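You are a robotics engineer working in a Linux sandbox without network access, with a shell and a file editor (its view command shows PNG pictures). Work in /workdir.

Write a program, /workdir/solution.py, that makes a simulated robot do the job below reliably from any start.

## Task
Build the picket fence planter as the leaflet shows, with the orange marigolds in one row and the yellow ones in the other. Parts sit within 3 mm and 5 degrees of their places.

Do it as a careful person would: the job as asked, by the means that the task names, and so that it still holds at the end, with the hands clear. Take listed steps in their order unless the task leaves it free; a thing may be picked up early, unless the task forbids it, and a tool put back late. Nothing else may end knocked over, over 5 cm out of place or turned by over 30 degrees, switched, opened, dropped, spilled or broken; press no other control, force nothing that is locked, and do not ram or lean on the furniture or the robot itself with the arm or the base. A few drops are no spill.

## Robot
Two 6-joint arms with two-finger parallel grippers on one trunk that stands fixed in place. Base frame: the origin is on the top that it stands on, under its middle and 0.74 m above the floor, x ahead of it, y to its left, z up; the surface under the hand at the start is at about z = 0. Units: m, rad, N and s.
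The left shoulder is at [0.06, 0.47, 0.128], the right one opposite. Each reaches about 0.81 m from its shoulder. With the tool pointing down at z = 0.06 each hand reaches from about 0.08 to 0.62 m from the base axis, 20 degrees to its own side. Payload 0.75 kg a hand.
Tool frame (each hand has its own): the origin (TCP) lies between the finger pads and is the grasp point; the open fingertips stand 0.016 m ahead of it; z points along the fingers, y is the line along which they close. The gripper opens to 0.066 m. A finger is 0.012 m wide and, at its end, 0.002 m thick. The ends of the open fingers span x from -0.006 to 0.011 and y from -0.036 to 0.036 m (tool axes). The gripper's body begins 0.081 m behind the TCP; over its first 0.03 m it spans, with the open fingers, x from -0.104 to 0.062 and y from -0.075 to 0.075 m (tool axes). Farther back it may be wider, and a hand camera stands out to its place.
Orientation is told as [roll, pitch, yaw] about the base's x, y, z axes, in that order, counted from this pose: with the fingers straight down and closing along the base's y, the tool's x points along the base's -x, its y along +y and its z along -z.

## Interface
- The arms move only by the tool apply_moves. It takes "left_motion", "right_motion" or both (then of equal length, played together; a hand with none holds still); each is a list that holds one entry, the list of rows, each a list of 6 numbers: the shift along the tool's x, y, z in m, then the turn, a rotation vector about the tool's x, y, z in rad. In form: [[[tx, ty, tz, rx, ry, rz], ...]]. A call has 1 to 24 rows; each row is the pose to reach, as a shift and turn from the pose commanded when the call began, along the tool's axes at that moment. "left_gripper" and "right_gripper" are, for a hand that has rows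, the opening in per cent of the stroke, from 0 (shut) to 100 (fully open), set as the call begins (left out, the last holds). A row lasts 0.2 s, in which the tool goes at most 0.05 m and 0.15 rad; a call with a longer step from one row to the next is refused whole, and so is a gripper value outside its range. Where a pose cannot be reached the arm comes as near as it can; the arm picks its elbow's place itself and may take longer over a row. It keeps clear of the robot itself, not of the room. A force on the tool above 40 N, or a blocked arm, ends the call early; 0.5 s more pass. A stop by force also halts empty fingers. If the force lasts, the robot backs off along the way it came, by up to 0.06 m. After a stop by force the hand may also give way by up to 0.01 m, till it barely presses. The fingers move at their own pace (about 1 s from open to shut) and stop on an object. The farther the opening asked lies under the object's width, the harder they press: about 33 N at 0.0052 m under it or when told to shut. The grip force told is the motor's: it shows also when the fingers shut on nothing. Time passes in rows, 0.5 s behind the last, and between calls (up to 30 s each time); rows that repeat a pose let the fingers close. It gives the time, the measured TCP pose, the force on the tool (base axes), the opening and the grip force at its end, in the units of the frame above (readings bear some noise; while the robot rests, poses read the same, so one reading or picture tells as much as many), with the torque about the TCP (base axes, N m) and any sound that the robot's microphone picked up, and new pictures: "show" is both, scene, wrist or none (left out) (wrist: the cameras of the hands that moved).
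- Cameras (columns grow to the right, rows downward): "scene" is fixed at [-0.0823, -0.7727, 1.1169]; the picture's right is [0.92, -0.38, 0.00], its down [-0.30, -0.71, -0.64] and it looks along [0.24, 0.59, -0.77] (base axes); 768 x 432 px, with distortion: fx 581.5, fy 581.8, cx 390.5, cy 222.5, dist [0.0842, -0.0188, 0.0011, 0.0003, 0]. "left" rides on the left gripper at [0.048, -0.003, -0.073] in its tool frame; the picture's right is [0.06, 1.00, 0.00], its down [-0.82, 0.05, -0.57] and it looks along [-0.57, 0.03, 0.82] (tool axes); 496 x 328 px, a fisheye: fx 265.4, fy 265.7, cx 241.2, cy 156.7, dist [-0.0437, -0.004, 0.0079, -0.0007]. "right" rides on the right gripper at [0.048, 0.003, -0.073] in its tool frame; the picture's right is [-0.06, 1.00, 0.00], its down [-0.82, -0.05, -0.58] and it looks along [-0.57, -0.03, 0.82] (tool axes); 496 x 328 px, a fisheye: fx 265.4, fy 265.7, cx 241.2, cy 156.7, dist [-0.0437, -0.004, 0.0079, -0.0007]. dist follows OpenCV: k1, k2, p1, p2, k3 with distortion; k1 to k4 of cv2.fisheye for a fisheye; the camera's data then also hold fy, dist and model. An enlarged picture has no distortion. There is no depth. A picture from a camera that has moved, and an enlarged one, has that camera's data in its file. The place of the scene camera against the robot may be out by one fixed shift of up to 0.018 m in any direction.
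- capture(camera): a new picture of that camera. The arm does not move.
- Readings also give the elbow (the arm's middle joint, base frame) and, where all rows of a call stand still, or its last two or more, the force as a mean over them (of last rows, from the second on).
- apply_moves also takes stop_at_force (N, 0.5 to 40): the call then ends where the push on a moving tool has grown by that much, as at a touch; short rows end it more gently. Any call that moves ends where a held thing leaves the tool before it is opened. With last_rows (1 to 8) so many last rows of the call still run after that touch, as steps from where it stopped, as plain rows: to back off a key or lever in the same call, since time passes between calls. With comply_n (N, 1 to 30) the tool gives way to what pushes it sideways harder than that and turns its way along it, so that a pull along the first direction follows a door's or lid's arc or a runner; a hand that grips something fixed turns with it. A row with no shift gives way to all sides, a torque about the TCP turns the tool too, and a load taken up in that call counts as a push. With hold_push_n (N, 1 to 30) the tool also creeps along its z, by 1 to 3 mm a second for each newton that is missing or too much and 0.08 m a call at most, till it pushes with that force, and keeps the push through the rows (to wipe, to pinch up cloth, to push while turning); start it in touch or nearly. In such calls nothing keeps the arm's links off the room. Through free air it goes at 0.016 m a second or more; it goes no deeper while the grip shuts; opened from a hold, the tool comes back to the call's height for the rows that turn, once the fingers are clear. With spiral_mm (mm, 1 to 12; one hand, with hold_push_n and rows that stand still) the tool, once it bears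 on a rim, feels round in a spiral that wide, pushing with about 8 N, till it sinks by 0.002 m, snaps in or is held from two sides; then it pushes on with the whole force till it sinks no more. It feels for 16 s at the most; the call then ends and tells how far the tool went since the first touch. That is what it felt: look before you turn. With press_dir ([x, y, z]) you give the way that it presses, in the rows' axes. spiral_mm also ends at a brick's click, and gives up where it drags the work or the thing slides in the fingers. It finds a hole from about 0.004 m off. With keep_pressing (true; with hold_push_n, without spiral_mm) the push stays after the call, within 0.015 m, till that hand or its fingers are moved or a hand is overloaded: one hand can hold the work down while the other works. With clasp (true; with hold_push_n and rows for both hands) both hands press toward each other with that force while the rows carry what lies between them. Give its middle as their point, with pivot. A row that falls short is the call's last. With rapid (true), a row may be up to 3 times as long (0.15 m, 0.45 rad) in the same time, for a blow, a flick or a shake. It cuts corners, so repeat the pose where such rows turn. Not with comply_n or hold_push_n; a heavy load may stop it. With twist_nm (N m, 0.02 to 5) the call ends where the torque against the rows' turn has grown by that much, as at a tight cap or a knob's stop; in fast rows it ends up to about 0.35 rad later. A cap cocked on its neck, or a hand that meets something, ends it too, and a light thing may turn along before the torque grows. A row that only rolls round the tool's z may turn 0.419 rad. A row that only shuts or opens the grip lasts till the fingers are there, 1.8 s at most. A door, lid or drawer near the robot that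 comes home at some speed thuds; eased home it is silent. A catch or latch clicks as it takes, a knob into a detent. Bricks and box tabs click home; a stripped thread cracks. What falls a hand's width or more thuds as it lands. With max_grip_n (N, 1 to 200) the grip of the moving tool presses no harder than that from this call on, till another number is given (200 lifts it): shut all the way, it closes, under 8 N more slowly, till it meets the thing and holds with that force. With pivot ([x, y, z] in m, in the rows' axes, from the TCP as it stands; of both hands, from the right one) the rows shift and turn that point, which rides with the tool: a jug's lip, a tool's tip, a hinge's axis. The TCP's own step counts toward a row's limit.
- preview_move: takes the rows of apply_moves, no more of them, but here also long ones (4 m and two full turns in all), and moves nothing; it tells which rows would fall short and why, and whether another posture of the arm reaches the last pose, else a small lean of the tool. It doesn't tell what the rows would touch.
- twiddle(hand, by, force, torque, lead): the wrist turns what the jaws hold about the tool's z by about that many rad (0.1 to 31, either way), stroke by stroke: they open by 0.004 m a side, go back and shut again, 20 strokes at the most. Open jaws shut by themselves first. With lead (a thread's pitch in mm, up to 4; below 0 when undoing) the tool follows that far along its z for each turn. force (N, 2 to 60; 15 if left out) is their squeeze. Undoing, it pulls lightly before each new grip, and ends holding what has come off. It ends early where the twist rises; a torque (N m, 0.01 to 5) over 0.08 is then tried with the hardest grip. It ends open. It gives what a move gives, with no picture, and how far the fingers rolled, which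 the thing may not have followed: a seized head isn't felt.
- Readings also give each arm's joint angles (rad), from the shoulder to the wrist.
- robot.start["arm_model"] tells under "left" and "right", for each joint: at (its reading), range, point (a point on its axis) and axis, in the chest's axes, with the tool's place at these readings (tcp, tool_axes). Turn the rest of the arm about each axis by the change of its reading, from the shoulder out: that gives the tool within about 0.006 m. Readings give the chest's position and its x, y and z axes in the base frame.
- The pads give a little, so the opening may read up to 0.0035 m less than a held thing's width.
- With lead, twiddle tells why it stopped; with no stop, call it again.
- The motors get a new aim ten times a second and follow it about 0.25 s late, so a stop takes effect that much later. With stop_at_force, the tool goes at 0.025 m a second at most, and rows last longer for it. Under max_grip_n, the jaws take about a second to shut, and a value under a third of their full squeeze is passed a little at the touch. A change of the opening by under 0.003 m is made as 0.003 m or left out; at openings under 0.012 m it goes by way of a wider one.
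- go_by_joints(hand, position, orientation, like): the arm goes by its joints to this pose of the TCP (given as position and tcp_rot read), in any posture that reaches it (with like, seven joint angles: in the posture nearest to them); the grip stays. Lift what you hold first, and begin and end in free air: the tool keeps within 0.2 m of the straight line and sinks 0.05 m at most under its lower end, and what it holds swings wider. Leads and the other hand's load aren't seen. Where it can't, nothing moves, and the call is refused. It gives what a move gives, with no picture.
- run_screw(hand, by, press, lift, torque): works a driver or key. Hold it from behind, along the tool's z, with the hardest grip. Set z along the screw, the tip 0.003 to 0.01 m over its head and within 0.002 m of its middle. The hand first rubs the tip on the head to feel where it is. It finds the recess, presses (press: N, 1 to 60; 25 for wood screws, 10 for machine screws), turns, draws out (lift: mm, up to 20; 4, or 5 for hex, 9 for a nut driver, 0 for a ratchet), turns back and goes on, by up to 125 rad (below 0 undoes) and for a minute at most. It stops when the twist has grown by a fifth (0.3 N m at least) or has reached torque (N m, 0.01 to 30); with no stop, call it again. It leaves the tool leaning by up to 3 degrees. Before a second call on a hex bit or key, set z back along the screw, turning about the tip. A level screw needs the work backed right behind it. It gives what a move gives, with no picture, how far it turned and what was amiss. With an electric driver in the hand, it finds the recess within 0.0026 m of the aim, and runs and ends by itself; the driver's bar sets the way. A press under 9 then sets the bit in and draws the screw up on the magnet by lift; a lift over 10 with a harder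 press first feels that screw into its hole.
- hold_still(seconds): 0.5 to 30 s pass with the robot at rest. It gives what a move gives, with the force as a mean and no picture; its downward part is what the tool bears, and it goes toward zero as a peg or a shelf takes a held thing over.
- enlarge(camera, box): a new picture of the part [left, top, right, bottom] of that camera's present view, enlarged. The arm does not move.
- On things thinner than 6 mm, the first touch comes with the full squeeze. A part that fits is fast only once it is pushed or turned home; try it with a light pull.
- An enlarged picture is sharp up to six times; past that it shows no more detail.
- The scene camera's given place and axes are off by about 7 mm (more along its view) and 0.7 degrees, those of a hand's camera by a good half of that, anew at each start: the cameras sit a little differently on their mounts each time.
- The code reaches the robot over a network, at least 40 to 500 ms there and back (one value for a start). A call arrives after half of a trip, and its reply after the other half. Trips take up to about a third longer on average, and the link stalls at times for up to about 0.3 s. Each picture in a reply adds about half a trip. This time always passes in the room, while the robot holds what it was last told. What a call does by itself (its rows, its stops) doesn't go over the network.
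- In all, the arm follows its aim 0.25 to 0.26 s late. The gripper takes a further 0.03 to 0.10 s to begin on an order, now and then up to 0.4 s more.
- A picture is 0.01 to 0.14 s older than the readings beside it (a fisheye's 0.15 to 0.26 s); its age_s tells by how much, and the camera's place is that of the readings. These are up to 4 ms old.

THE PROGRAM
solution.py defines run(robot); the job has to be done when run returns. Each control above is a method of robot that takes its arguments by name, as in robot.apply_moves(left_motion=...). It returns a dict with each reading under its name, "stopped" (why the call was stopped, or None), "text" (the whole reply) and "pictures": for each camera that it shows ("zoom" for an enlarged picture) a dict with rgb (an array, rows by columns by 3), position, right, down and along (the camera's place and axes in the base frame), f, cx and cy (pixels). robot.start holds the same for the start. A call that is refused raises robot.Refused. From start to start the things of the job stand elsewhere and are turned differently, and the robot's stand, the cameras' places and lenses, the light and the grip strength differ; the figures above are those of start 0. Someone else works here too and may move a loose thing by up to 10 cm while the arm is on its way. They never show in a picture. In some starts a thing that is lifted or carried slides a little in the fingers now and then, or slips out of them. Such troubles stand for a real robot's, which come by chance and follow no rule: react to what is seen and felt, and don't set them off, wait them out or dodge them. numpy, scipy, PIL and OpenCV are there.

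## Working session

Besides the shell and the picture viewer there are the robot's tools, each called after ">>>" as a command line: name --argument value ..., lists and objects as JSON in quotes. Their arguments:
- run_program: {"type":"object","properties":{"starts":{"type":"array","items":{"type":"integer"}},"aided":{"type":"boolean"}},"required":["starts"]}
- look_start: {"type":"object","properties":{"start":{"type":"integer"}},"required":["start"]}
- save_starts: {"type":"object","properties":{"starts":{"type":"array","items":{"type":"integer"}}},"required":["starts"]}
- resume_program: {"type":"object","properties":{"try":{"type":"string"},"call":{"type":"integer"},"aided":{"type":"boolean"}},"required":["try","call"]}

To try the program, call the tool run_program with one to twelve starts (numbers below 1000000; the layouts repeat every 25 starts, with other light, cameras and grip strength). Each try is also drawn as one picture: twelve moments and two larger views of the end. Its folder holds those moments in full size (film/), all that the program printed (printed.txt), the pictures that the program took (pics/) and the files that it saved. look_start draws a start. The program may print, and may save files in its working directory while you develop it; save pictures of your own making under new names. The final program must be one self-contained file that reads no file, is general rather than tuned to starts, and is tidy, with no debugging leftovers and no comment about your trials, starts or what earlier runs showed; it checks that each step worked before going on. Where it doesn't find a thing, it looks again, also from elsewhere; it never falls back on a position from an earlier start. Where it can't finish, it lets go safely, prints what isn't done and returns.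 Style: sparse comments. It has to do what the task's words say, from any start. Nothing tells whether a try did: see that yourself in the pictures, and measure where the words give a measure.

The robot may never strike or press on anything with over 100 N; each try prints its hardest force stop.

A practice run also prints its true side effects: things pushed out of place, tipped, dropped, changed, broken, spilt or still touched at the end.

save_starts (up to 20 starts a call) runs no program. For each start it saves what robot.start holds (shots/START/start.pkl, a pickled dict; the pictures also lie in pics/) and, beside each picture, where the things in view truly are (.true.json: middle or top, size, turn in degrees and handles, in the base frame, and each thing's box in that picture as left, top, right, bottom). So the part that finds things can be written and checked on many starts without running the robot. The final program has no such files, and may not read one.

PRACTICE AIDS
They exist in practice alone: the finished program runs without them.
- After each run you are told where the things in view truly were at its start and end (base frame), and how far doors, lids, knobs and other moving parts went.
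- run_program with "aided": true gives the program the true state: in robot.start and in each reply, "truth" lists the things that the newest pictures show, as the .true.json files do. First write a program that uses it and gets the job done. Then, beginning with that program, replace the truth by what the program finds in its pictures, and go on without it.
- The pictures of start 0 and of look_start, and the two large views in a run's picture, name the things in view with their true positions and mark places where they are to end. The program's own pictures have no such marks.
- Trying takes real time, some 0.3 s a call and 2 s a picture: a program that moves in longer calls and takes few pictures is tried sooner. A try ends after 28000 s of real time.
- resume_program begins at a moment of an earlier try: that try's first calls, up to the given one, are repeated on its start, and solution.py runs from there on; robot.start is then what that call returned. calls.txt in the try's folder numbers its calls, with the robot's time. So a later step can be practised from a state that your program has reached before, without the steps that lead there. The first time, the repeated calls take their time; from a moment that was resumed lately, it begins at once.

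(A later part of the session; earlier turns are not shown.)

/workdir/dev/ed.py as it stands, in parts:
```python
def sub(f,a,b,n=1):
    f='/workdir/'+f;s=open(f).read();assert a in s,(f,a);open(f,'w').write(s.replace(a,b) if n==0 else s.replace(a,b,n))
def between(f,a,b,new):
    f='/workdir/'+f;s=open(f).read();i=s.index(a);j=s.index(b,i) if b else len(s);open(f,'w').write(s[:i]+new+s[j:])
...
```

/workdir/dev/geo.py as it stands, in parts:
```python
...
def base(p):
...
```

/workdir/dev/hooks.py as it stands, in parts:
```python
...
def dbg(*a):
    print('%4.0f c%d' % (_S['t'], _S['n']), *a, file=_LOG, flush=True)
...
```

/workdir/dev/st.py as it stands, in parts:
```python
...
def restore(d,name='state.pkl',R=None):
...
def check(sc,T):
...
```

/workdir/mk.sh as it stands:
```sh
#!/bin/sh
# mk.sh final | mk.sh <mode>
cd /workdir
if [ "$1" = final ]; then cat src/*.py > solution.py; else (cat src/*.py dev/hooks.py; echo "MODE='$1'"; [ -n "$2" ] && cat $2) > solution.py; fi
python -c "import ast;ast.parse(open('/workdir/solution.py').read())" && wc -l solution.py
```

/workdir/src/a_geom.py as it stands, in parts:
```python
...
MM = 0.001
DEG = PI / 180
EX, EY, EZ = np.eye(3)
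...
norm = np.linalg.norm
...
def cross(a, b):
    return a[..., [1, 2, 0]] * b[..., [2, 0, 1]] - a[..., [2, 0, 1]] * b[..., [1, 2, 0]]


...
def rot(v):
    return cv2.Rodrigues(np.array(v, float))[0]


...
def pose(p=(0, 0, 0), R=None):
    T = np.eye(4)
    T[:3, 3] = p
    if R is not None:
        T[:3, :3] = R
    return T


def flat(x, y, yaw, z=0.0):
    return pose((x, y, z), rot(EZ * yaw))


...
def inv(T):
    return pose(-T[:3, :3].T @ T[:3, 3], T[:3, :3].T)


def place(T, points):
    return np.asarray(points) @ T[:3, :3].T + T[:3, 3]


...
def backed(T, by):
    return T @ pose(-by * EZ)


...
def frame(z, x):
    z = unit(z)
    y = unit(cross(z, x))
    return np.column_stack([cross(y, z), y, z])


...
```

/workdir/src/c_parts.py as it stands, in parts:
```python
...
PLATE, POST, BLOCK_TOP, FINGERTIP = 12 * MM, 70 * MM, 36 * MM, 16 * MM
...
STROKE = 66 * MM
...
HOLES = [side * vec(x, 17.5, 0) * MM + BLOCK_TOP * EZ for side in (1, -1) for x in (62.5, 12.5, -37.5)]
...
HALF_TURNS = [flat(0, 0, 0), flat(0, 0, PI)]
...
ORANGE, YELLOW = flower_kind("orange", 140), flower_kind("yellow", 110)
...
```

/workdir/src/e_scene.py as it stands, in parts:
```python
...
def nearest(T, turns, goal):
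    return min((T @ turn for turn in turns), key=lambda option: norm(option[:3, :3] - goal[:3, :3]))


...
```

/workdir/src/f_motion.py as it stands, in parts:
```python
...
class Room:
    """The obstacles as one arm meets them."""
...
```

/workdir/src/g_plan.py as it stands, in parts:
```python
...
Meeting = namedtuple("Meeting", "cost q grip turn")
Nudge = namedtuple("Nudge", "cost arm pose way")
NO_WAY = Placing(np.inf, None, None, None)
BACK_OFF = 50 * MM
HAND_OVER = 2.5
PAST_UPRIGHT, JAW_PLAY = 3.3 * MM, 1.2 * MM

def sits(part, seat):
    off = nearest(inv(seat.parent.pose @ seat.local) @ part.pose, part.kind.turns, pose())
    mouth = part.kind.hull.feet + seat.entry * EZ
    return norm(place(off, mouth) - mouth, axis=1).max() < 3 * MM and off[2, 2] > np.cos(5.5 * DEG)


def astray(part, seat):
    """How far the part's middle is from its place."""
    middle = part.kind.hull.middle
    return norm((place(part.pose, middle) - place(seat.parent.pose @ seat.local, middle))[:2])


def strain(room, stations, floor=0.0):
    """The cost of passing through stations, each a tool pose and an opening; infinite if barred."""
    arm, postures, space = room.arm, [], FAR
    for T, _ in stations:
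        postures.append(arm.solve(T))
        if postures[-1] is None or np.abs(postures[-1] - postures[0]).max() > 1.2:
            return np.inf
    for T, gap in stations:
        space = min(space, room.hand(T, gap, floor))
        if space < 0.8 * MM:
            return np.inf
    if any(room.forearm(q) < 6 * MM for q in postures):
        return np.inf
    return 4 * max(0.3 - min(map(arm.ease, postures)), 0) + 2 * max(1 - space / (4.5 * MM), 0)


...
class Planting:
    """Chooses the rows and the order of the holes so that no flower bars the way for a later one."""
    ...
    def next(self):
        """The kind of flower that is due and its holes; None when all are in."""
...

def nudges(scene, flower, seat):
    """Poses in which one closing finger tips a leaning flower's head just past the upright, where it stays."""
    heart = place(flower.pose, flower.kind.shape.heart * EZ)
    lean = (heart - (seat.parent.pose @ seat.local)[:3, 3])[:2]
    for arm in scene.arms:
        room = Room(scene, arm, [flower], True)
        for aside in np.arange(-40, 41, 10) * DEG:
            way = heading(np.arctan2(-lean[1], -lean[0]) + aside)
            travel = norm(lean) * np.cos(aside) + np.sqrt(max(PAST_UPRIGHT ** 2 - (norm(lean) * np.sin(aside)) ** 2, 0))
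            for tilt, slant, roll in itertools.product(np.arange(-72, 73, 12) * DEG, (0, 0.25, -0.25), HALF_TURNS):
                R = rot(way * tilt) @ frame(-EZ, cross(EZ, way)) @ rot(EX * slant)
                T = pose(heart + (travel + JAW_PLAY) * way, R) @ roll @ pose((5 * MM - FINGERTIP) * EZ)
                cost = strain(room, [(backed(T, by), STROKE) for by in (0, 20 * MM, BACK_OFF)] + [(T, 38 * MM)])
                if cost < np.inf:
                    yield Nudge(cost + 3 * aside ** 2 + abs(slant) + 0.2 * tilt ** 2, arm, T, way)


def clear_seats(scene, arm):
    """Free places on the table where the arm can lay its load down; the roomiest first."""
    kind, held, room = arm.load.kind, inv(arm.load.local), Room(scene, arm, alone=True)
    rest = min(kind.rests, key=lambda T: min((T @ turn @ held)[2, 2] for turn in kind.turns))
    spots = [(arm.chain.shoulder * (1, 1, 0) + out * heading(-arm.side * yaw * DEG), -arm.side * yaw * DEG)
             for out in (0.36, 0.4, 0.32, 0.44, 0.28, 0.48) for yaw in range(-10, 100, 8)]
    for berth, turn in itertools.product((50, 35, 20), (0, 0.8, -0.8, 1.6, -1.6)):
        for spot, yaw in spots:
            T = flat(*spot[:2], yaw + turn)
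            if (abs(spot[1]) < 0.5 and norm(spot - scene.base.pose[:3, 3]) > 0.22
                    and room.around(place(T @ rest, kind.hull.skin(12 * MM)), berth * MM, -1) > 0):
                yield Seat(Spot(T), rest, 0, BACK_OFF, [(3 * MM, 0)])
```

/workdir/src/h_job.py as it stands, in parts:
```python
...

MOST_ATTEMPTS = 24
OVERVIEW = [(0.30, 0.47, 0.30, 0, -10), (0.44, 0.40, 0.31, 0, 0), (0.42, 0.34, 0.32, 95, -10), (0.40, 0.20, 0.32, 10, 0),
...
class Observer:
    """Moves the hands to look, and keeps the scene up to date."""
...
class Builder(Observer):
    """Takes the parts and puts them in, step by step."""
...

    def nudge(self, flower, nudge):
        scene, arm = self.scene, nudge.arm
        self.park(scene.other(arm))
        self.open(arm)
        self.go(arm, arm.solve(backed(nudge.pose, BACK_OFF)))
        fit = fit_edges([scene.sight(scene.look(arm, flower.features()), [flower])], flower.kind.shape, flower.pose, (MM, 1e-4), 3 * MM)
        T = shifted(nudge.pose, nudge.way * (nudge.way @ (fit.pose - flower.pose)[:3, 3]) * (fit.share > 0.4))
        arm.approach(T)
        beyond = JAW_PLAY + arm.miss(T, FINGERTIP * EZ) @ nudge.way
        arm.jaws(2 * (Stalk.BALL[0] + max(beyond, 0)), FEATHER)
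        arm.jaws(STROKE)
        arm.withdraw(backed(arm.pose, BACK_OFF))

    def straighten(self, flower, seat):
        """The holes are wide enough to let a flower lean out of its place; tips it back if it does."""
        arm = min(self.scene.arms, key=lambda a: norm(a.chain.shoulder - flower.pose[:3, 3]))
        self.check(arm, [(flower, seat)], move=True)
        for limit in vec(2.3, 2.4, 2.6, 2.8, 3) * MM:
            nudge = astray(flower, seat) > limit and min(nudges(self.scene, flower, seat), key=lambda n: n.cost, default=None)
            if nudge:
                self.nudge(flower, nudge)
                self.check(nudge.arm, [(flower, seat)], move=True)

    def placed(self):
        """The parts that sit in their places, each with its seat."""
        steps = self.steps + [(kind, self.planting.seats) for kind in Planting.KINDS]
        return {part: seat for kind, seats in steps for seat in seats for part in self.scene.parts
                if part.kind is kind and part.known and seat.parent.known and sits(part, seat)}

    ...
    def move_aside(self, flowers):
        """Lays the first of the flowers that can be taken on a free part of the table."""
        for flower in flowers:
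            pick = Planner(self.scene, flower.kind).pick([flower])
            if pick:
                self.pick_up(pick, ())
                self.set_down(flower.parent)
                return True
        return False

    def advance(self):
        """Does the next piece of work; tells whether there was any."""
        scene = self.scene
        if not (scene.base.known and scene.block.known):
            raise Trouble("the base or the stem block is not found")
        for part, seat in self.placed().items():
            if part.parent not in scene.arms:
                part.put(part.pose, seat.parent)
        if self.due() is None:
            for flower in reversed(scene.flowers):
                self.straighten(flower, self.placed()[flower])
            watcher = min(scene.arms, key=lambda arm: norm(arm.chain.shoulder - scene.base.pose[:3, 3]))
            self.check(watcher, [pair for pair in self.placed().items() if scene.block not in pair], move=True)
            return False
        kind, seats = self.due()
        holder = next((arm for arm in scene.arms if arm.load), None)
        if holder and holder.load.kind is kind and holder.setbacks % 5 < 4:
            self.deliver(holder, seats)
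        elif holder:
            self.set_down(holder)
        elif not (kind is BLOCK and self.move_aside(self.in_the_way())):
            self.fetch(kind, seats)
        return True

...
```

```bash
cd /workdir && cat lg.sh; ls; ls tries 2>/dev/null | tail -5; cat dev/hooks.py | head -90
```

```text
#!/bin/sh
# lg.sh run start from to [all]
if [ -n "$5" ]; then P='^$'; else P='steer\|  mark'; fi
awk -v a=$3 -v b=$4 '$1>=a && $1<=b' /workdir/runs/$1_start$2/dbg.txt | grep -v "$P" | sed 's/ marigold//; s/  */ /g; s/\[ /[/g; s/cpu 0\.[0-9]//' | cut -c1-170
dev
lg.sh
mk.sh
old
pics
runs
shots
solution.py
src
start0


# ================================================================ development hooks
import pickle, time, traceback, sys
np.set_printoptions(precision=2, suppress=True, linewidth=200)
_LOG = open('dbg.txt', 'w'); _S = dict(t=0, n=0, pic=0, b=None)
def dbg(*a):
    print('%4.0f c%d' % (_S['t'], _S['n']), *a, file=_LOG, flush=True)
class Rec:
    def __init__(s, robot):
        s.r = robot; s.start = robot.start; s.Refused = robot.Refused; s.f = open('log.pkl', 'wb'); s.put('start', {}, robot.start)
    def put(s, n, k, r):
        r = dict(r); r.pop('text', None); r['pictures'] = {c: {a: b for a, b in p.items() if a != 'rgb'} for c, p in r.get('pictures', {}).items()}
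        pickle.dump((n, k, r), s.f); s.f.flush()
    def __getattr__(s, n):
        def f(**k):
            r = getattr(s.r, n)(**k); _S['n'] += 1; _S['t'] = r.get('t', _S['t'])
            snd = [l for l in r.get('text', '').splitlines() if any(w in l.lower() for w in ('sound', 'heard', 'leant', 'out of reach', 'touch', 'slip', 'slid'))]
            if snd or r.get('stopped'): dbg('!!', r.get('stopped'), snd)
            s.put(n, k, r); return r
        return f
def _draw(s, items):
    im = np.ascontiguousarray(s.view.smooth[..., ::-1].astype(np.uint8))
    for k, (sh, T) in enumerate(items):
        for p in edge_frames(s, sh, T)[0]:
            cv2.circle(im, tuple(int(round(c)) for c in p * 16), 8, [(0, 0, 255), (0, 255, 255)][k % 2], -1, cv2.LINE_AA, 4)
    return im
_NAMES = {k.shape: k.name for k in globals().values() if isinstance(k, Kind)}
_fit = fit_edges
def fit_edges(sights, shape, guess, spread, reach=6 * MM, *kw):
    f = _fit(sights, shape, guess, spread, reach, *kw); who = sys._getframe(1).f_code.co_name; tag = ''
    _S.setdefault('fits', []).append(f)
    if who == 'landmark' and not reach:
        if f.share < .5: tag = _save(sights, shape, f.pose)
        dbg('  mark', _NAMES.get(shape, '?'), 'sh %.2f n %d' % (f.share, f.count), (untwist(inv(_S['g']) @ f.pose) * 1000).round(1), tag)
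    if who == 'find_fingers': dbg('  fingers %.2f' % f.share)
    _S['g'] = guess
    return f
def _save(sights, shape, T):
    _S['pic'] += 1; tag = 'fit%03d.jpg' % _S['pic']; ims = [_draw(s, [(shape, T)]) for s in sights]
    cv2.imwrite(tag, np.hstack([np.pad(i, ((0, 496 - min(496, i.shape[0])), (0, 0), (0, 0)))[:496] for i in ims])); return tag
_RF = open('refits.pkl', 'wb'); _vi = View.__init__
def _v(s, *a): _vi(s, *a); s.id = _S['n']
View.__init__ = _v
_refit = Observer.refit
def refit(s, part, sights, *a, **k):
    pickle.dump(dict(n=_S['n'], who=sys._getframe(1).f_code.co_name, kind=part.kind.name, pose=part.pose, a=a, k=k, S=[(x.view.id, x.view.cast, x.camera, [(b.planes, T, g) for b, T, g in x.blockers]) for x in sights]), _RF); _RF.flush()
    _S['fits'] = []; r = _refit(s, part, sights, *a, **k); F = _S['fits']; b = next(f for f in F if f.pose is _S['g'])
    dbg('  ' + sys._getframe(1).f_code.co_name, part.kind.name, 'OK' if r is not None else 'BAD', 'sh %.2f n %d last %.2f/%d tries %d' % (b.share, b.count, F[-1].share, F[-1].count, len(F) - 1), (untwist(inv(part.pose) @ b.pose) * 1000).round(1), _save(sights, part.kind.shape.gripped if part.parent in s.scene.arms else part.kind.shape, b.pose))
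    return r
Observer.refit = refit
def _spy(cls, name, before=None, after=None):
    old = getattr(cls, name)
    def new(*a, **k):
        if before: dbg(name, before(*a, **k))
        t = time.process_time(); r = old(*a, **k)
        if after: dbg(name, '->', after(r, *a), 'cpu %.1f' % (time.process_time() - t))
        return r
    new.__name__ = name; setattr(cls, name, new)
def _g(g): return 'tip%s z%s x%s w%.0f' % ((place(g.pose, FINGERTIP * EZ) * 1000).round(), g.pose[:3, 2].round(2), g.pose[:3, 0].round(1), g.width * 1000)
_spy(Planner, 'pick', after=lambda r, *a: r and '%s %s cost %.2f %s at %s' % (r.arm.name, r.part.kind.name, r.cost, _g(r.grip), (r.part.pose[:3, 3] * 1000).round()))
_spy(Builder, 'insert', before=lambda s, a, p: '%s cost %.2f stop %.0f at %s' % (a.name, p.cost, p.stop * 1000, (p.local[:3, 3] * 1000).round()))
_spy(Builder, 'hand_over', before=lambda s, a, m: '%s cost %.2f %s' % (a.name, m.cost, _g(m.grip)))
_spy(Observer, 'check', after=lambda r, s, w, p, *a: 'SEATED ' + (p[0][0].kind.name if len(p) == 1 else 'ALL'))
_spy(Builder, 'set_down', after=lambda r, *a: '')
_spy(Observer, 'search', before=lambda s: [t.kind.name for t in s.scene.things if not t.known])
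_spy(Arm, 'jaws', after=lambda r, a, *x: '%s gap %.1f' % (a.name, a.gap * 1000))
def _f(r, s, t, *x): return '%s sh %s %s' % (t.kind.name, np.sort([f.share for f in _S.pop('fits', [])[-12:]])[::-1][:3], ((t.pose[:3, 3] * 1000).round(), t.pose[:3, 2]) if t.known else None)
def _c0(f):
    def g(*a): _S['fits'] = []; return f(*a)
    return g
for _n in ('find', 'find_fallen'): setattr(Survey, _n, _c0(getattr(Survey, _n))); _spy(Survey, _n, after=_f)
Survey.find_flowers = _c0(Survey.find_flowers); _spy(Survey, 'find_flowers', after=lambda r, *a: np.array([f.share for f in _S['fits']]))
_steer = Arm.steer
def steer(a, T, *x, **k):
    _steer(a, T, *x, **k); P = place(a.load.local, [(0, 0, 0)]) if a.load else [FINGERTIP * EZ]
    dbg('     steer', sys._getframe(1).f_code.co_name, 'z %.1f' % (place(T, P)[0, 2] * 1000), (a.miss(T, P)[0] * 1000).round(1), (a.trim * 1000).round(), (a.windup[1:3] * 1000).round(), (a.friction[:, 1:3].T.ravel() * 1000).round())
Arm.steer = steer
_tr = Trouble.__init__
def _ti(s, *a):
    dbg('TROUBLE', *a, [f.name for f in traceback.extract_stack()[-6:-1] if f.name not in ('new', 'steer')]); _tr(s, *a)
    if _S['b']: dump(_S['b'].scene, 'tr%d.pkl' % _S['n'])
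Trouble.__init__ = _ti
def dump(sc, name):
    pickle.dump(dict(arms=[(a.errors, a.eye) for a in sc.arms], things=[t.pose if t.known else None for t in sc.things], q=[(a.q, a.gap, a.load and sc.things.index(a.load), a.grip and tuple(a.grip)) for a in sc.arms]), open(name, 'wb'))
_cal = Builder.calibrate
def _c(s):
    _S['b'] = s; _cal(s); dump(s.scene, 'state.pkl')
    dbg('trust', np.sort(s.scene.adjust())[:12], len(s.scene.marks))
    for a in s.scene.arms: dbg(a.name, (a.errors * 1000).round(1))
```

```bash
cd /workdir && for s in 4 6 7 8; do echo "== $s"; grep -h "LEAN\|NUDGE\|FINAL" runs/024_start$s/dbg.txt | grep -v "true .y" | sed 's/  */ /g; s/\[ /[/g; s/ c[0-9]* / /; s/est mid \[[^]]*\]//' | cut -c1-190; done; sed -n 60,150p src/c_parts.py
```

```text
== 4
1189 NUDGE right cost 1.7 way [0.77 -0.64] slant -0.23 shift -0.4 sh 0.86
1220 NUDGE right cost 2.0 way [-0.83 -0.56] slant -0.12 shift -0.4 sh 0.82
1268 NUDGE left cost 0.4 way [0.27 0.96] slant 0.00 shift 0.3 sh 0.93
1317 NUDGE right cost 0.4 way [-0.85 -0.53] slant -0.23 shift 0.6 sh 0.81
1332 LEAN  head [5.6 6.8] true 1o[2.4 3.3] t4
1354 NUDGE right cost 0.0 way [-0.63 -0.77] slant 0.00 shift 0.6 sh 0.91
1361 LEAN  head [1.3 -6. ] true 1o[-0.1 -2.5] t3
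1384 NUDGE right cost 0.0 way [-0.21 0.98] slant 0.00 shift -0.1 sh 0.92
1394 LEAN  head [-2.2 4.1] true 1o[-0.8 1.6] t2
1405 LEAN  head [-1.5 -6. ] true 2o[-0.3 -2.1] t3
1428 NUDGE right cost 0.0 way [0.25 0.97] slant 0.00 shift -0.2 sh 0.97
1438 LEAN  head [-1.3 3. ] true 2o[0. 1.8] t2
1448 LEAN  head [5.4 -4.5] true 0o[3. -3.2] t4
1473 NUDGE right cost 0.0 way [-0.77 0.63] slant 0.00 shift -0.9 sh 0.85
1483 LEAN  head [-5.6 -4.8] true 0o[-2. -2.7] t4
1504 NUDGE right cost 0.0 way [0.76 0.65] slant 0.00 shift 1.1 sh 0.95
1513 LEAN  head [2.1 3.9] true 0o[1.4 1. ] t2
1528 FINAL 0o[1.4 1. ] t2 1o[-0.8 1.6] t2 2o[-1. 1.9] t2 3y[-1. 3.] t4 4y[-1.2 -1.4] t2 5y[1.9 -2. ] t3 est [np.float64(2.5), np.float64(2.4), np.float64(2.7), np.float64(1.2), np.float64(2.
== 6
1572 NUDGE left cost 0.4 way [0.69 0.72] slant -0.00 shift -0.9 sh 0.63
1611 NUDGE left cost 0.4 way [-0.81 0.58] slant -0.23 shift -0.5 sh 0.89
1651 NUDGE left cost 0.3 way [0.63 0.77] slant 0.00 shift -0.9 sh 0.77
1684 LEAN  head [4.6 -6.4] true 4o[2.3 -2.5] t4
1713 NUDGE right cost 0.0 way [-0.64 0.77] slant 0.00 shift -1.0 sh 0.68
1719 LEAN  head [4.4 5. ] true 4o[1.9 2.5] t4
1748 NUDGE right cost 0.0 way [-0.59 -0.8 ] slant -0.00 shift -0.0 sh 0.73
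1757 LEAN  head [3.3 -6.7] true 4o[1.4 -2.4] t4
1786 NUDGE right cost 0.0 way [-0.49 0.87] slant -0.00 shift -0.4 sh 0.62
1792 LEAN  head [-3.2 0.4] true 4o[-2.3 1. ] t2
1804 LEAN  head [5.9 4.7] true 5o[2.2 3.3] t4
1828 NUDGE right cost 0.2 way [-0.72 -0.7 ] slant -0.25 shift -0.3 sh 0.61
1836 LEAN  head [-2.2 -3. ] true 5o[-1.2 -0.4] t1
1867 NUDGE right cost 0.2 way [0.73 0.68] slant 0.25 shift 0.2 sh 0.94
1876 LEAN  head [6. 4.5] true 5o[3.2 3.2] t4
1901 NUDGE right cost 0.2 way [-0.74 -0.68] slant -0.25 shift 0.1 sh 0.60
1910 LEAN  head [0.2 -4.9] true 5o[-0.3 -1.5] t2
1922 LEAN  head [5.3 -6.4] true 3o[2.1 -2.3] t4
1951 NUDGE right cost 0.0 way [-0.69 0.72] slant 0.00 shift -0.0 sh 0.86
1960 LEAN  head [0.4 4.7] true 3o[-0.4 3. ] t3
1971 FINAL 0y[-1.5 -1.8] t4 1y[1.3 -0.9] t4 2y[0.2 0.5] t0 3o[-0.4 3. ] t3 4o[-2.3 1. ] t2 5o[-0.3 -1.5] t2 est [np.float64(2.1), np.float64(2.1), np.float64(2.0), np.float64(0.4), np.float6
== 7
1463 NUDGE left cost 0.5 way [-0.82 0.57] slant 0.20 shift -0.1 sh 0.81
1498 NUDGE right cost 0.1 way [0.76 0.65] slant -0.00 shift 0.1 sh 0.75
1549 NUDGE left cost 1.4 way [-0.69 0.72] slant -0.20 shift -0.1 sh 0.78
1580 NUDGE left cost 1.2 way [0.81 0.59] slant -0.20 shift -0.5 sh 0.82
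1611 NUDGE left cost 0.8 way [-0.66 0.75] slant -0.20 shift 0.7 sh 0.75
1639 NUDGE left cost 1.9 way [0.75 -0.66] slant 0.20 shift 0.0 sh 0.71
1680 NUDGE left cost 0.1 way [-0.65 0.76] slant 0.00 shift 0.5 sh 0.81
1701 LEAN  head [5.2 -7. ] true 5o[2.3 -3. ] t4
1726 NUDGE right cost 0.2 way [-0.46 0.89] slant 0.00 shift -0.0 sh 0.74
1736 LEAN  head [4.4 4.5] true 5o[2.1 2. ] t4
1754 NUDGE right cost 0.4 way [-0.43 -0.9 ] slant -0.00 shift -1.4 sh 0.66
1761 LEAN  head [4.9 -2.8] true 5o[2.4 -1.6] t3
1785 NUDGE left cost 0.3 way [-0.77 0.64] slant -0.00 shift -0.3 sh 0.69
1794 LEAN  head [0.5 5.9] true 5o[0.1 2.9] t3
1808 LEAN  head [-6.1 -5.4] true 3o[-2.2 -2.7] t4
1833 NUDGE right cost 0.0 way [0.74 0.67] slant 0.00 shift 0.4 sh 0.89
1843 LEAN  head [5.7 0.5] true 3o[2.5 1.1] t3
1866 NUDGE right cost 0.1 way [-0.97 -0.26] slant -0.00 shift -0.1 sh 0.92
1876 LEAN  head [-3.4 -6. ] true 3o[-2.2 -2.7] t3
1896 NUDGE right cost 0.0 way [0.49 0.87] slant 0.00 shift 1.1 sh 0.78
1908 LEAN  head [1.5 5.2] true 3o[1.2 2.6] t3
1920 LEAN  head [5.7 -6.2] true 4o[2.6 -2.1] t4
1940 NUDGE right cost 0.1 way [-0.54 0.84] slant 0.00 shift 1.6 sh 0.93
1952 LEAN  head [5.2 5.7] true 4o[2.4 2.9] t4
1978 NUDGE right cost 0.0 way [-0.68 -0.73] slant 0.00 shift -0.6 sh 0.91
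1986 LEAN  head [1.1 -4.7] true 4o[-0.2 -1.8] t2
1998 FINAL 0y[-1.4 2.4] t3 1y[1. 2.4] t4 2y[-0.3 2.1] t3 3o[1.2 2.6] t3 4o[-0.2 -1.8] t2 5o[2.3 3.4] t4 est [np.float64(2.2), np.float64(2.8), np.float64(3.7), np.float64(2.4), np.float64(2.
== 8
1359 NUDGE right cost 0.0 way [0.73 -0.69] slant 0.00 shift 0.3 sh 0.89
1383 LEAN  head [-5.4 -5.2] true 5o[-2.7 -2.7] t4
1407 NUDGE left cost 0.0 way [0.72 0.7 ] slant -0.00 shift 0.0 sh 0.66
1415 LEAN  head [5.6 0.7] true 5o[2.7 -0.2] t3
1436 NUDGE left cost 0.8 way [-0.81 -0.59] slant 0.00 shift 0.4 sh 0.96
1447 LEAN  head [1.3 -5.5] true 5o[0.4 -2.3] t3
1460 LEAN  head [-6.7 -3.3] true 3o[-3.4 -2.2] t4
1483 NUDGE right cost 0.1 way [0.89 0.45] slant -0.00 shift -0.1 sh 0.80
1490 LEAN  head [3.8 -3.2] true 3o[2. -1.9] t3
1512 NUDGE right cost 0.3 way [-0.75 0.66] slant 0.23 shift -0.2 sh 0.73
1520 LEAN  head [-5.7 0.8] true 3o[-2.4 0.5] t3
1536 LEAN  head [-0.2 -5.2] true 4o[-0.1 -2.7] t3
1549 FINAL 0y[1.5 -0.9] t3 1y[-2.2 -1.7] t4 2y[1.7 -2.2] t4 3o[-2.4 0.5] t3 4o[-0.1 -2.7] t3 5o[2.7 -2.4] t4 est [np.float64(2.1), np.float64(2.2), np.float64(3.0), np.float64(2.3), np.float
    """The edges of the fingertips that the hand's own camera sees against the table."""
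    LINES = [((-5, 0, 16), (5, 0, 16)), ((-5, 0, 16), (-19.5, 4.1, -24)), ((5, 2, 16), (10.9, 15.4, -14))]

    def __init__(self, gap):
        ends = np.vstack(mirrored([np.array(self.LINES) * MM + (gap / 2 - 0.1 * MM) * EY], x=(1,)))
        self.points = np.vstack([np.linspace(a, b, 16)[1:-1] for a, b in ends])
        self.along = np.repeat(unit(ends[:, 1] - ends[:, 0]), 14, axis=0)

    def outline(self, eye):
        return self.points, self.along, np.zeros(len(self.points))


def finger_solids(gap_mm):
    middle = ((-24, 15.5), (5, 25), -35)
    finger = [stack((5, (0, 2), 16), middle), stack(middle, ((-31, 25), (6, 28), -48), ((-24, 19), (6, 28), -78))]
    return mirrored([solid + gap_mm / 2 * EY for solid in finger], x=(1,))


PALM = [slab((-25, 20), 76, (-106, -77)), slab((18, 60), 13, (-103, -72)), slab((-43, 27), 31, (-225, -95)),
        slab((-120, -40), 25, (-150, -100))]
FOREARM = Shape([slab(33, 38, (-35, 320))])
UPPER_ARM = Shape([slab(55, 50, (0, 330))])
ARM_FOOT = Shape([slab((-130, 105), 105, (0, 25)), slab((-130, 65), 65, (0, 165))])
POLE = Shape([turned([(0, 52), (55, 52)]), stack((32, 32, 55), ((-260, 0), 45, 620))])


@cache
def fingers_shape(gap_mm):
    return Shape(finger_solids(gap_mm))


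@cache
def hand_shape(gap_mm):
    return Shape(finger_solids(gap_mm) + PALM)


@cache
def hand_skin(gap_mm):
    """Points on the hand, with the extra berth that each is given."""
    solids = finger_solids(gap_mm)
    skins = [Shape(part).skin(step * MM) for part, step in ((solids[:2], 3.5), (solids[2:], 8), (PALM, 13))]
    return np.vstack(skins), np.repeat(vec(0, 2, 5) * MM, [len(skin) for skin in skins])


def top_grips(spots, gaps):
    """Grips across an upright part, with the fingertips at (x, z) and the hand leaning along it."""
    return [Grip(pose(vec(x, 0, z) * MM, rot(EY * lean * DEG) @ DOWN) @ roll @ pose(-FINGERTIP * EZ),
                 *vec(*gaps) * MM, abs(x) / 60 + (lean / 60) ** 2)
            for x, z in spots for lean in range(-60, 61, 15) for roll in HALF_TURNS]


def side_grips(x, z, gaps):
    """Grips across the height of a part that lies on its side."""
    return [Grip(pose(vec(end, -3, z) * MM, rot(EZ * lean * DEG) @ rot(EX * PI / 2)) @ roll @ pose(-FINGERTIP * EZ),
                 *vec(*gaps) * MM, 1.5 + (lean / 30) ** 2) for end in (x, -x) for lean in (-15, 0, 15) for roll in HALF_TURNS]


def box_rests(hull):
    return [pose(), pose(hull.high[1] * EZ, rot(EX * PI / 2))]


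def flower_kind(colour, length):
    shape = Stalk(colour, length)

    def grip(at, lean, roll, gaps, cost):
        depth = min(2.5 * MM + 0.05 * at, 6 * MM)
        T = pose(at * EZ, rot(EY * (90 + lean) * DEG)) @ roll @ pose((depth - FINGERTIP) * EZ)
        return Grip(T, *vec(*gaps) * MM, cost + (lean / 50) ** 2, GENTLE)

    grips = [grip(shape.neck - below * MM, lean, roll, (4.5, 20, 18), below / 60)
             for below in (7, 13, 20, 30, 44, 58, 72, 86) if shape.neck > (below + 12) * MM
             for lean in (-35, -20, -7, 7, 20, 35) for roll in HALF_TURNS]
    head = Shape([shape.solids[-1] / MM])
    grips = [g for g in grips if head.distance(place(g.pose, hand_skin(4)[0])).min() > 1.5 * MM]
    grips += [grip(shape.heart, lean, roll, (30, 44, 50), 1.0) for lean in (-35, -15, 7, 30, 55) for roll in HALF_TURNS]
    tilt = np.arcsin(16 * MM / shape.heart)
    rest = pose(2 * MM * EZ, rot(EY * (PI / 2 - tilt)))
    return Kind(colour + " marigold", shape, shape, (), grips, [flat(0, 0, k * PI / 12) for k in range(24)],
                [shifted(rest, -shape.neck * EX)])


def panel_kind(name, pickets, half):
    xs = (np.arange(pickets) - (pickets - 1) / 2) * PICKET_PITCH / MM
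    span = xs[-1] + 7
    picket = np.vstack([slab(7, 3.45, (0, 60)), [(0, 3.45, 70), (0, -3.45, 70)]])
    shape = Shape([picket + x * EX for x in xs] + mirrored([slab((half - 8, half), 2, (0, 52))], y=(1,))
                  + [slab(half - 8, 2, z) for z in ((10, 18), (35, 43))])
    hull = Shape([stack((span, 3.5, (0, 60)), (span - 7, 3.5, 70)), slab(half, 2, (0, 52))])
    patches = [("white", [slab(span, 4, z)]) for z in (35, 55)]
    grips = top_grips([(x, z) for x in xs for z in (44, 52)], (6.9, 15, 20)) + side_grips(half - 2, 26, (52, 64, 66))
    return Kind(name + " panel", shape, hull, patches, grips, HALF_TURNS, box_rests(hull))
```

```bash
cd /workdir && cat dev/nf.py; cat dev/ed.py; cat dev/st.py | head -30; sed -n 90,130p dev/hooks.py; grep -n "astray" src/*.py
```

```text
from st import *
for d in sorted(glob.glob('/workdir/runs/02[12]_start*')):
    sc=restore(d,'end.pkl');P=Planting(sc);o=[];t0=time.time()
    for f in sc.flowers:
        seat=next((s for s in P.seats if f.known and sits(f,s)),None)
        if not seat: continue
        n=min(nudges(sc,f,seat),key=lambda n:n.cost,default=None)
        off=place(inv(seat.parent.pose@seat.local)@f.pose,[f.kind.hull.middle,f.kind.shape.heart*EZ])[:,:2]
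        l=unit(place(f.pose,f.kind.shape.heart*EZ)[:2]-(seat.parent.pose@seat.local)[:2,3])
        o.append('%s%.1f/%.1f:%s'%(f.kind.name[0],*norm(off,axis=1)*1000,n and '%s%.1f@%.0f'%(n.arm.name[0],n.cost,np.degrees(np.arccos(min(1,-l@n.way[:2]))))))
    print(d[-2:],' '.join(o),'%.0fs'%(time.time()-t0))
def sub(f,a,b,n=1):
    f='/workdir/'+f;s=open(f).read();assert a in s,(f,a);open(f,'w').write(s.replace(a,b) if n==0 else s.replace(a,b,n))
def between(f,a,b,new):
    f='/workdir/'+f;s=open(f).read();i=s.index(a);j=s.index(b,i) if b else len(s);open(f,'w').write(s[:i]+new+s[j:])
A,B,C,D,E,F,G,H,K='src/a_geom.py src/b_vision.py src/c_parts.py src/d_arm.py src/e_scene.py src/f_motion.py src/g_plan.py src/h_job.py dev/hooks.py'.split()
from lib import *
from lay import truth
from sv1 import Fake
def restore(d,name='state.pkl',R=None):
    sc=Scene(R or Fake(d));S=pickle.load(open(d+'/'+name,'rb'))
    for a,(e,eye) in zip(sc.arms,S['arms']): a.eye=eye;a.calibrate(e)
    for t,T in zip(sc.things,S['things']):
        if T is not None: t.put(T,t.parent if isinstance(t.parent,Thing) and t.parent.known else None)
        else: t.parent=None
    for a,(q,gap,load,grip) in zip(sc.arms,S.get('q',[])):
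        a.q,a.gap=q,gap
        if load is not None: a.load=sc.things[load];a.grip=Grip(*grip);a.load.put(a.load.pose,a)
    return sc
def check(sc,T):
    o=[];P=[];Q=[]
    for t in sc.things:
        key={'base':'planter base','long panel':'long fence panel','short panel':'short fence panel','carton':'stock carton'}.get(t.kind.name,t.kind.name)
        c=(t.kind.hull.low+t.kind.hull.high)/2
        C=[u for u in T if u['name']==key or ('mari' in key and 'mari' in u['name'] and abs(u['size'][2]-2*c[2])<.01)]
        if not t.known: print(key,'NONE',end='; ');continue
        if C: p=place(t.pose,c);P.append(p);Q.append(min((u['centre'] for u in C),key=lambda u:norm(p-u)));o.append(key[:2])
    P,Q=np.array(P),np.array(Q)
    f=least_squares(lambda x:(place(flat(*x),P)-Q).ravel(),np.zeros(3),loss='soft_l1',f_scale=.001)
    return ' '.join('%s%.0f'%(k,e*1000) for k,e in zip(o,norm(f.fun.reshape(-1,3),axis=1)))
if __name__=='__main__':
    for d in sorted(glob.glob('/workdir/runs/%s_start*'%sys.argv[1])):
        s=int(d.split('start')[1]);print(s,end=' ')
        if os.path.exists(d+'/state.pkl'): print(check(restore(d),truth(s%25)))
        else: print('no state')
    for a in s.scene.arms: dbg(a.name, (a.errors * 1000).round(1))
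    if MODE == 'survey': raise KeyboardInterrupt
Builder.calibrate = _c
_run = run
def run(robot):
    try: _run(Rec(robot))
    except KeyboardInterrupt: pass
    except Exception: dbg(traceback.format_exc()); print(traceback.format_exc()[-600:])
    if _S['b']: dump(_S['b'].scene, 'end.pkl')
    dbg('cpu', time.process_time())
src/g_plan.py:22:def astray(part, seat):
src/h_job.py:392:            nudge = astray(flower, seat) > limit and min(nudges(self.scene, flower, seat), key=lambda n: n.cost, default=None)
```

```bash
cd /workdir && cat src/f_motion.py
```

```text
# ---------------------------------------------------------------- free space

FAR = 30 * MM
LEVERS = vec(0.6, 0.6, 0.45, 0.2, 0.25, 0.12)
UNSEEN = Shape([slab(1000, 1000, (-10, 150)), stack(((460, 1000), 1000, 0), ((580, 1000), 1000, 280))])
WALL = Shape([slab((0, 500), 1000, (0, 1500))])


class Room:
    """The obstacles as one arm meets them."""

    def __init__(self, scene, arm, skip=(), alone=False, coming=()):
        self.arm = arm
        bodies = [(t.kind.hull, t.pose) for t in scene.things if t.known and t not in skip and t.parent is not arm]
        bodies += [*coming, (POLE, pose()), arm.bodies()[0]] + scene.other(arm).bodies()[:1 if alone else 4]
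        if scene.leaflet.known:
            bodies.append((WALL, pose((scene.leaflet.pose[0, 3] + 0.11) * EX)))
        else:
            bodies.append((UNSEEN, pose()))
        self.bodies = [(shape, inv(T)) for shape, T in bodies]

    def around(self, points, berth=0.0, floor=0.0):
        """The distance from the points to the nearest obstacle, up to FAR."""
        berth = np.broadcast_to(berth, len(points))
        room = min(FAR, (points[:, 2] - berth).min() - floor)
        middle = (points.min(axis=0) + points.max(axis=0)) / 2
        radius = norm(points - middle, axis=1).max() + berth.max()
        for shape, back in self.bodies:
            centre = place(back, middle)
            if room > 0 and norm(centre - np.clip(centre, shape.low, shape.high)) < radius + room:
                local = place(back, points)
                near = np.all(np.maximum(shape.low - local, local - shape.high) < (room + berth)[:, None], axis=1)
                if near.any():
                    room = min(room, (shape.distance(local[near]) - berth[near]).min())
        return room

    def hand(self, T, gap, floor=0.0):
        points, berth = hand_skin(round(gap / MM))
        return self.around(place(T, points), berth, floor)

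    def forearm(self, q):
        _, _, forearm, tool = self.arm.limbs(q)
        own = FOREARM.distance(place(inv(forearm) @ tool, np.vstack([PALM[0], PALM[3]]) * MM)).min()
        return min(self.around(place(forearm, FOREARM.skin(30 * MM)), 5 * MM), 3 * own)

    def posture(self, q):
        arm, T = self.arm, self.arm.tool(q)
        room = min(self.hand(T, arm.gap), self.forearm(q))
        if arm.load:
            room = min(room, self.around(place(T @ arm.load.local, arm.load.kind.hull.skin(8 * MM))))
        return room

    def route(self, goal, effort):
        """Corners of a free way through joint space, or None."""
        arm, start = self.arm, self.arm.q
        ends = [(q, self.posture(q) - 2 * MM) for q in (start, goal)]
        least_ease = min(0, arm.ease(start) - 0.02)

        def length(a, b):
            return norm((b - a) * LEVERS)

        def free(a, b, berth=22 * MM):
            line = rng.permutation(np.linspace(a, b, 2 + int(length(a, b) / berth))[1:])
            return all(arm.ease(q) > least_ease for q in line) and all(
                self.posture(q) > min(berth, *(room + 0.1 * length(q, end) for end, room in ends)) for q in line)

        for lift in np.outer((0, 0.15, 0.3, 0.5), np.eye(6)[1]):
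            for vias in ([start - lift], [goal - lift], [start - lift, goal - lift]) if lift.any() else [[]]:
                if all(free(a, b) for a, b in zip([start] + vias, vias + [goal])):
                    return vias + [goal]
        trees = [[[start]], [[goal]]]
        for _ in range(effort):
            trees.reverse()
            aim = rng.choice([start, goal, (start + goal) / 2]) + rng.normal(size=6) * 0.5 + vec(0, -0.4, 0.1, 0, 0, 0)
            path = min(trees[0], key=lambda p: length(p[-1], aim))
            path = path[:rng.integers(len(path)) + 1] if rng.random() < 0.3 else path
            q = path[-1] + (aim - path[-1]) * min(1, rng.uniform(0.02, 0.2) / length(path[-1], aim))
            if free(path[-1], q, 15 * MM):
                trees[0].append(path + [q])
                rest = min(trees[1], key=lambda p: length(p[-1], q))
                if free(q, rest[-1], 15 * MM):
                    corners = (path + [q] + rest[::-1])[::1 if path[0] is start else -1]
                    for k in range(len(corners) - 2, 0, -1):
                        if free(corners[k - 1], corners[k + 1]):
                            del corners[k]
                    return corners[1:]
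        return None


def gaze(arm, eye, target, radius, roll, aside):
    """The tool pose that shows a ball around the target as far above the fingertips as it can."""
    ahead, up = unit(target - eye), np.clip(0.6 - radius / norm(target - eye), 0.08, 0.3)
    return pose(eye, frame(ahead, cross(EZ, ahead)) @ rot(EZ * roll) @ rot(EY * aside) @ rot(EX * -up)) @ inv(arm.eye)


def vantages(scene, arm, groups, skip, earlier, distance):
    """Postures that have each group of points in sight, at an angle to the earlier looks; best first."""
    groups = [group[::1 + len(group) // 50] for group in groups]
    points, room = np.vstack(groups), Room(scene, arm)
    weights = np.concatenate([np.full(len(group), weight / len(group)) for group, weight in zip(groups, (3, 2))])
    target, radius = (points.min(axis=0) + points.max(axis=0)) / 2, 0.4 * norm(np.ptp(points, axis=0))
    blockers = [(shape, T, 3 * MM) for shape, T, *_ in scene.blockers(skip) + scene.other(arm).bodies()]
    before = [unit((look.arm.tool(look.q) @ look.arm.eye)[:3, 3] - target) for look in earlier]
    extents, axes = np.linalg.eigh(np.cov(groups[0].T) + MM ** 2 * np.eye(3))
    options = []
    for yaw, rise, stretch in itertools.product(np.arange(24) * PI / 12, np.arange(20, 86, 13) * DEG, (0.8, 1, 1.25, 1.6)):
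        out = heading(yaw) * np.cos(rise) + EZ * np.sin(rise)
        eye = target + out * distance * stretch
        postures = (arm.solve(gaze(arm, eye, target, radius, roll, aside), 0.12)
                    for roll, aside in ((0, 0), (0.7, 0), (-0.7, 0), (0, 0.4), (0, -0.4), (1.5, 0), (-1.5, 0)))
        q = next((q for q in postures if q is not None), None) if norm(eye - arm.chain.shoulder) < 0.73 else None
        if q is not None:
            tool = arm.tool(q)
            seen = in_sight(Sight(arm.lens, tool @ arm.eye, [(fingers_shape(66), tool, MM)] + blockers), points)
            fresh = min([np.arccos(np.clip(out @ b, -1, 1)) for b in before] + [1.0])
            along = (out @ axes) ** 2
            broadside = np.sqrt(1 - along @ extents / extents.sum()) + 2 * min(np.sqrt(along @ (extents[0] / extents)), 0.5)
            merit = weights @ seen + 1.5 * fresh + broadside - abs(np.log(stretch)) - 0.05 * norm(q - arm.q)
            options.append((merit + rng.normal() * 0.05, q))
    options.sort(key=lambda option: -option[0])
    return (q for _, q in options if room.posture(q) > 25 * MM)
```

```bash
cd /workdir && cp -r src old/src6 2>/dev/null; cd dev && cat > e1.py <<'EOF'
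from ed import *
sub(G,'PAST_UPRIGHT, JAW_PLAY = 3.3 * MM, 1.2 * MM','JAW_PLAY = 1.2 * MM')
between(G,'def astray(part, seat):','def strain(','''def head_offset(flower, seat):
    return place(inv(seat.parent.pose @ seat.local) @ flower.pose, flower.kind.shape.heart * EZ)[:2]


def cornered(flower, seat):
    """A tall flower that leans into a corner of its square hole stands too far from its place."""
    offset = np.abs(head_offset(flower, seat))
    return offset.min() > 2.6 * MM and norm(offset) > 5.3 * MM


''')
between(G,'def nudges(','def clear_seats(','''def nudges(scene, flower, seat):
    """Poses in which one closing finger moves a flower's head from a corner to the middle of a side."""
    heart, offset = place(flower.pose, flower.kind.shape.heart * EZ), head_offset(flower, seat)
    for arm, axis in itertools.product(scene.arms, (0, 1)):
        room, along = Room(scene, arm, [flower], True), -np.sign(offset[axis]) * seat.parent.pose[:3, axis]
        past = np.interp(abs(offset[1 - axis]) / MM, (3, 4.5), (2, 0.5)) * MM
        goal = heart + (abs(offset[axis]) + past) * along
        for aside, tilt, slant, roll in itertools.product((0, 0.2, -0.2, 0.4, -0.4), np.arange(-72, 73, 12) * DEG,
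                                                          (0, 0.25, -0.25), HALF_TURNS):
            way = rot(EZ * aside) @ along
            R = rot(way * tilt) @ frame(-EZ, cross(EZ, way)) @ rot(EX * slant)
            T = pose(goal + JAW_PLAY * way, R) @ roll @ pose((5 * MM - FINGERTIP) * EZ)
            cost = strain(room, [(backed(T, by), STROKE) for by in (0, 20 * MM, BACK_OFF)] + [(T, 38 * MM)])
            if cost < np.inf:
                yield Nudge(cost + 5 * aside ** 2 + abs(slant) + 0.2 * tilt ** 2, arm, flower, T, way)


''')
sub(G,'"cost arm pose way"','"cost arm flower pose way"')
sub(H,'''    def nudge(self, flower, nudge):
        scene, arm = self.scene, nudge.arm
''','''    def nudge(self, nudge):
        scene, arm, flower = self.scene, nudge.arm, nudge.flower
''')
between(H,'    def straighten(','    def placed(','''    def finish(self):
        """Rights the tall flowers that lean too far, and looks the planter over."""
        scene, placed = self.scene, list(self.placed().items())
        tall = [(part, seat) for part, seat in placed if part.kind is ORANGE]
        watcher = min(scene.arms, key=lambda arm: norm(arm.chain.shoulder - scene.base.pose[:3, 3]))
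        self.check(watcher, tall, move=True)
        for _ in range(MOST_NUDGES):
            options = [nudge for pair in tall if cornered(*pair) for nudge in nudges(scene, *pair)]
            if not options:
                break
            nudge = min(options, key=lambda n: n.cost)
            self.nudge(nudge)
            self.check(nudge.arm, tall, move=True)
        if any(cornered(*pair) for pair in tall):
            print("Not done: an orange marigold still leans in its hole")
        self.check(watcher, [pair for pair in placed if scene.block not in pair], move=True)

''')
between(H,'''            for flower in reversed(scene.flowers):''','''            return False
        kind, seats''','''            self.finish()
''')
sub(H,'MOST_ATTEMPTS = 24','MOST_ATTEMPTS, MOST_NUDGES = 24, 10')
EOF
python e1.py && cat > x3.py <<'EOF'
def _tru(s):
    T=s.scene.robot.capture(camera='scene').get('truth',[]) if 'truth' in s.scene.robot.start else []
    for a in ('left','right')*bool(T): T=T+s.scene.robot.capture(camera=a).get('truth',[])
    b=[t for t in T if t['name']=='stem block']
    if not b: return
    B=nearest(flat(*b[0]['centre'][:2],b[0]['yaw']*DEG),HALF_TURNS,s.scene.block.pose);o={}
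    for t in T:
        if 'mari' in t['name'] and t['tilt']<20 and t['size'][2]>.12:
            p=place(inv(B),t['centre']);k=int(np.argmin([norm((p-h)[:2]) for h in HOLES]))
            o[k]='%d%s%s'%(k,((p-HOLES[k])[:2]*1000).round(1),t['tilt'])
    return ' '.join(v for k,v in sorted(o.items()))
def _hole(s,f): return int(np.argmin([norm((place(inv(s.scene.block.pose),f.pose[:3,3])-h)[:2]) for h in HOLES]))
_ck=Observer.check
def _ck2(s,w,placed,move=False):
    _ck(s,w,placed,move)
    if move: dbg('LEAN' if len(placed)==3 else 'FINAL',' '.join(sorted('%d%s'%(_hole(s,f),(head_offset(f,q)*1000).round(1)) for f,q in placed if f.kind is ORANGE)),'true',_tru(s))
Observer.check=_ck2
_nd=Builder.nudge
def _nd2(s,n):
    _S['fits']=[];P=n.flower.pose;_nd(s,n);ft=_S['fits'][0]
    dbg('NUDGE',_hole(s,n.flower),n.arm.name,'cost %.1f way'%n.cost,(n.way@s.scene.block.pose[:3,:3])[:2].round(1),'slant %.2f'%n.pose[2,1],'shift %.1f'%(1000*n.way@(ft.pose-P)[:3,3]))
Builder.nudge=_nd2
EOF
cat > nf.py <<'EOF'
from st import *
for d in sorted(glob.glob('/workdir/runs/02[12]_start*')):
    sc=restore(d,'end.pkl');P=Planting(sc);o=[];t0=time.time()
    for f in sc.flowers:
        seat=next((s for s in P.seats if f.known and sits(f,s)),None)
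        if not seat or f.kind is not ORANGE: continue
        N=list(nudges(sc,f,seat));r=[]
        for ax in (0,1):
            n=min((n for n in N if abs(n.way@sc.block.pose[:3,ax])>.8),key=lambda n:n.cost,default=None)
            r.append('%.1f'%n.cost if n else '-')
        o.append('%s %s'%((head_offset(f,seat)*1000).round(),'/'.join(r)))
    print(d[-2:],' '.join(o),'%.0fs'%(time.time()-t0))
EOF
cd .. && ./mk.sh full dev/x3.py && cd dev && head -12 lib.py && time python nf.py
```

```text
2160 solution.py
import os; os.environ["OPENBLAS_NUM_THREADS"]="1"
import sys,json,pickle,glob,os,time
sys.path.insert(0,'/workdir/dev')
for _f in sorted(glob.glob('/workdir/src/*.py')): exec(compile(open(_f).read(),_f,'exec'))
from mont import mont
np.set_printoptions(precision=4,suppress=True,linewidth=200)
def loadpic(f):
    p=json.load(open(f[:-4]+'.json')); p={k:(np.array(v) if isinstance(v,list) else v) for k,v in p.items()}
    p['rgb']=cv2.imread(f)[...,::-1].copy(); return p
def loadlog(d):
    out=[];f=open(d+'/log.pkl','rb')
    while True:
46 [6. 6.] 0.8/0.1 [-5.  7.] 1.9/0.1 [ 6. -4.] 0.8/0.0 4s
50 [5. 6.] 0.5/0.0 [-6.  6.] 1.5/0.0 [-6.  6.] 2.0/0.0 5s
52 [6. 6.] 0.3/0.0 [ 6. -6.] 0.7/0.2 [6. 6.] -/0.1 4s
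53 [-4. -6.] 1.1/0.0 [6. 1.] 0.3/0.0 [4. 1.] -/0.0 4s
54 [5. 5.] 0.2/0.0 [-6. -7.] 1.8/0.0 [5. 5.] 0.8/0.0 4s
55 [6. 5.] 1.1/0.0 [ 7. -5.] -/0.0 [6. 2.] 0.2/0.0 6s
56 [ 4. -6.] -/0.0 [-5. -6.] 0.5/0.0 2s
60 [-6.  5.] 0.4/0.0 [ 6. -7.] 2.4/0.0 [-6.  4.] 1.3/0.0 4s
64 [-4.  6.] 1.2/0.0 [1. 6.] 0.8/0.0 2s
69 [-4.  5.] 2.3/0.0 [-4. -6.] 0.2/0.0 [-1. -6.] 0.7/0.0 5s
73 [-6. -5.] 2.6/0.0 [ 5. -6.] 0.7/0.0 [-6. -5.] 1.6/0.0 4s
74 [3. 6.] 0.2/0.0 [ 6. -0.] -/0.0 [-5.  6.] 1.6/0.0 6s
75 [ 5. -6.] 0.3/0.0 [-5.  5.] 1.4/0.0 [-6.  5.] 0.8/0.0 5s
76 [-5. -5.] 1.5/0.0 [-5.  7.] 0.2/0.0 [-4. -5.] 1.4/0.0 3s
77 [4. 6.] -/0.1 [ 4. -6.] 0.7/0.2 [5. 5.] 0.3/0.0 4s
78 [ 6. -6.] 0.3/0.0 [6. 6.] 1.1/0.0 [ 6. -6.] -/0.0 4s
79 [-5. -6.] 1.0/0.0 [ 3. -6.] 1.1/0.0 [4. 6.] 0.8/0.0 4s
80 [-6. -6.] 0.2/0.0 [5. 5.] 1.5/0.0 [ 5. -5.] 0.8/0.0 5s
84 [ 5. -5.] 0.5/0.0 [6. 6.] 0.9/0.0 [-3.  7.] 1.6/0.0 5s
87 [ 5. -6.] 1.1/0.0 [-6.  3.] 0.8/0.0 [5. 6.] 0.8/0.0 4s
88 [ 5. -6.] 0.2/0.0 [-6.  4.] 0.8/0.0 [-5.  4.] 1.8/0.0 5s
89 [6. 5.] 0.2/0.0 [-4. -6.] 1.6/0.0 [6. 5.] -/0.0 4s
98 [ 3. -5.] 3.4/0.1 [6. 6.] 0.2/0.0 [-2. -5.] -/0.2 4s
99 [5. 7.] 0.3/0.0 [ 3. -6.] -/0.0 [-5. -6.] 1.2/0.0 6s
real	1m45.897s
user	1m45.575s
sys	0m0.208s
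```

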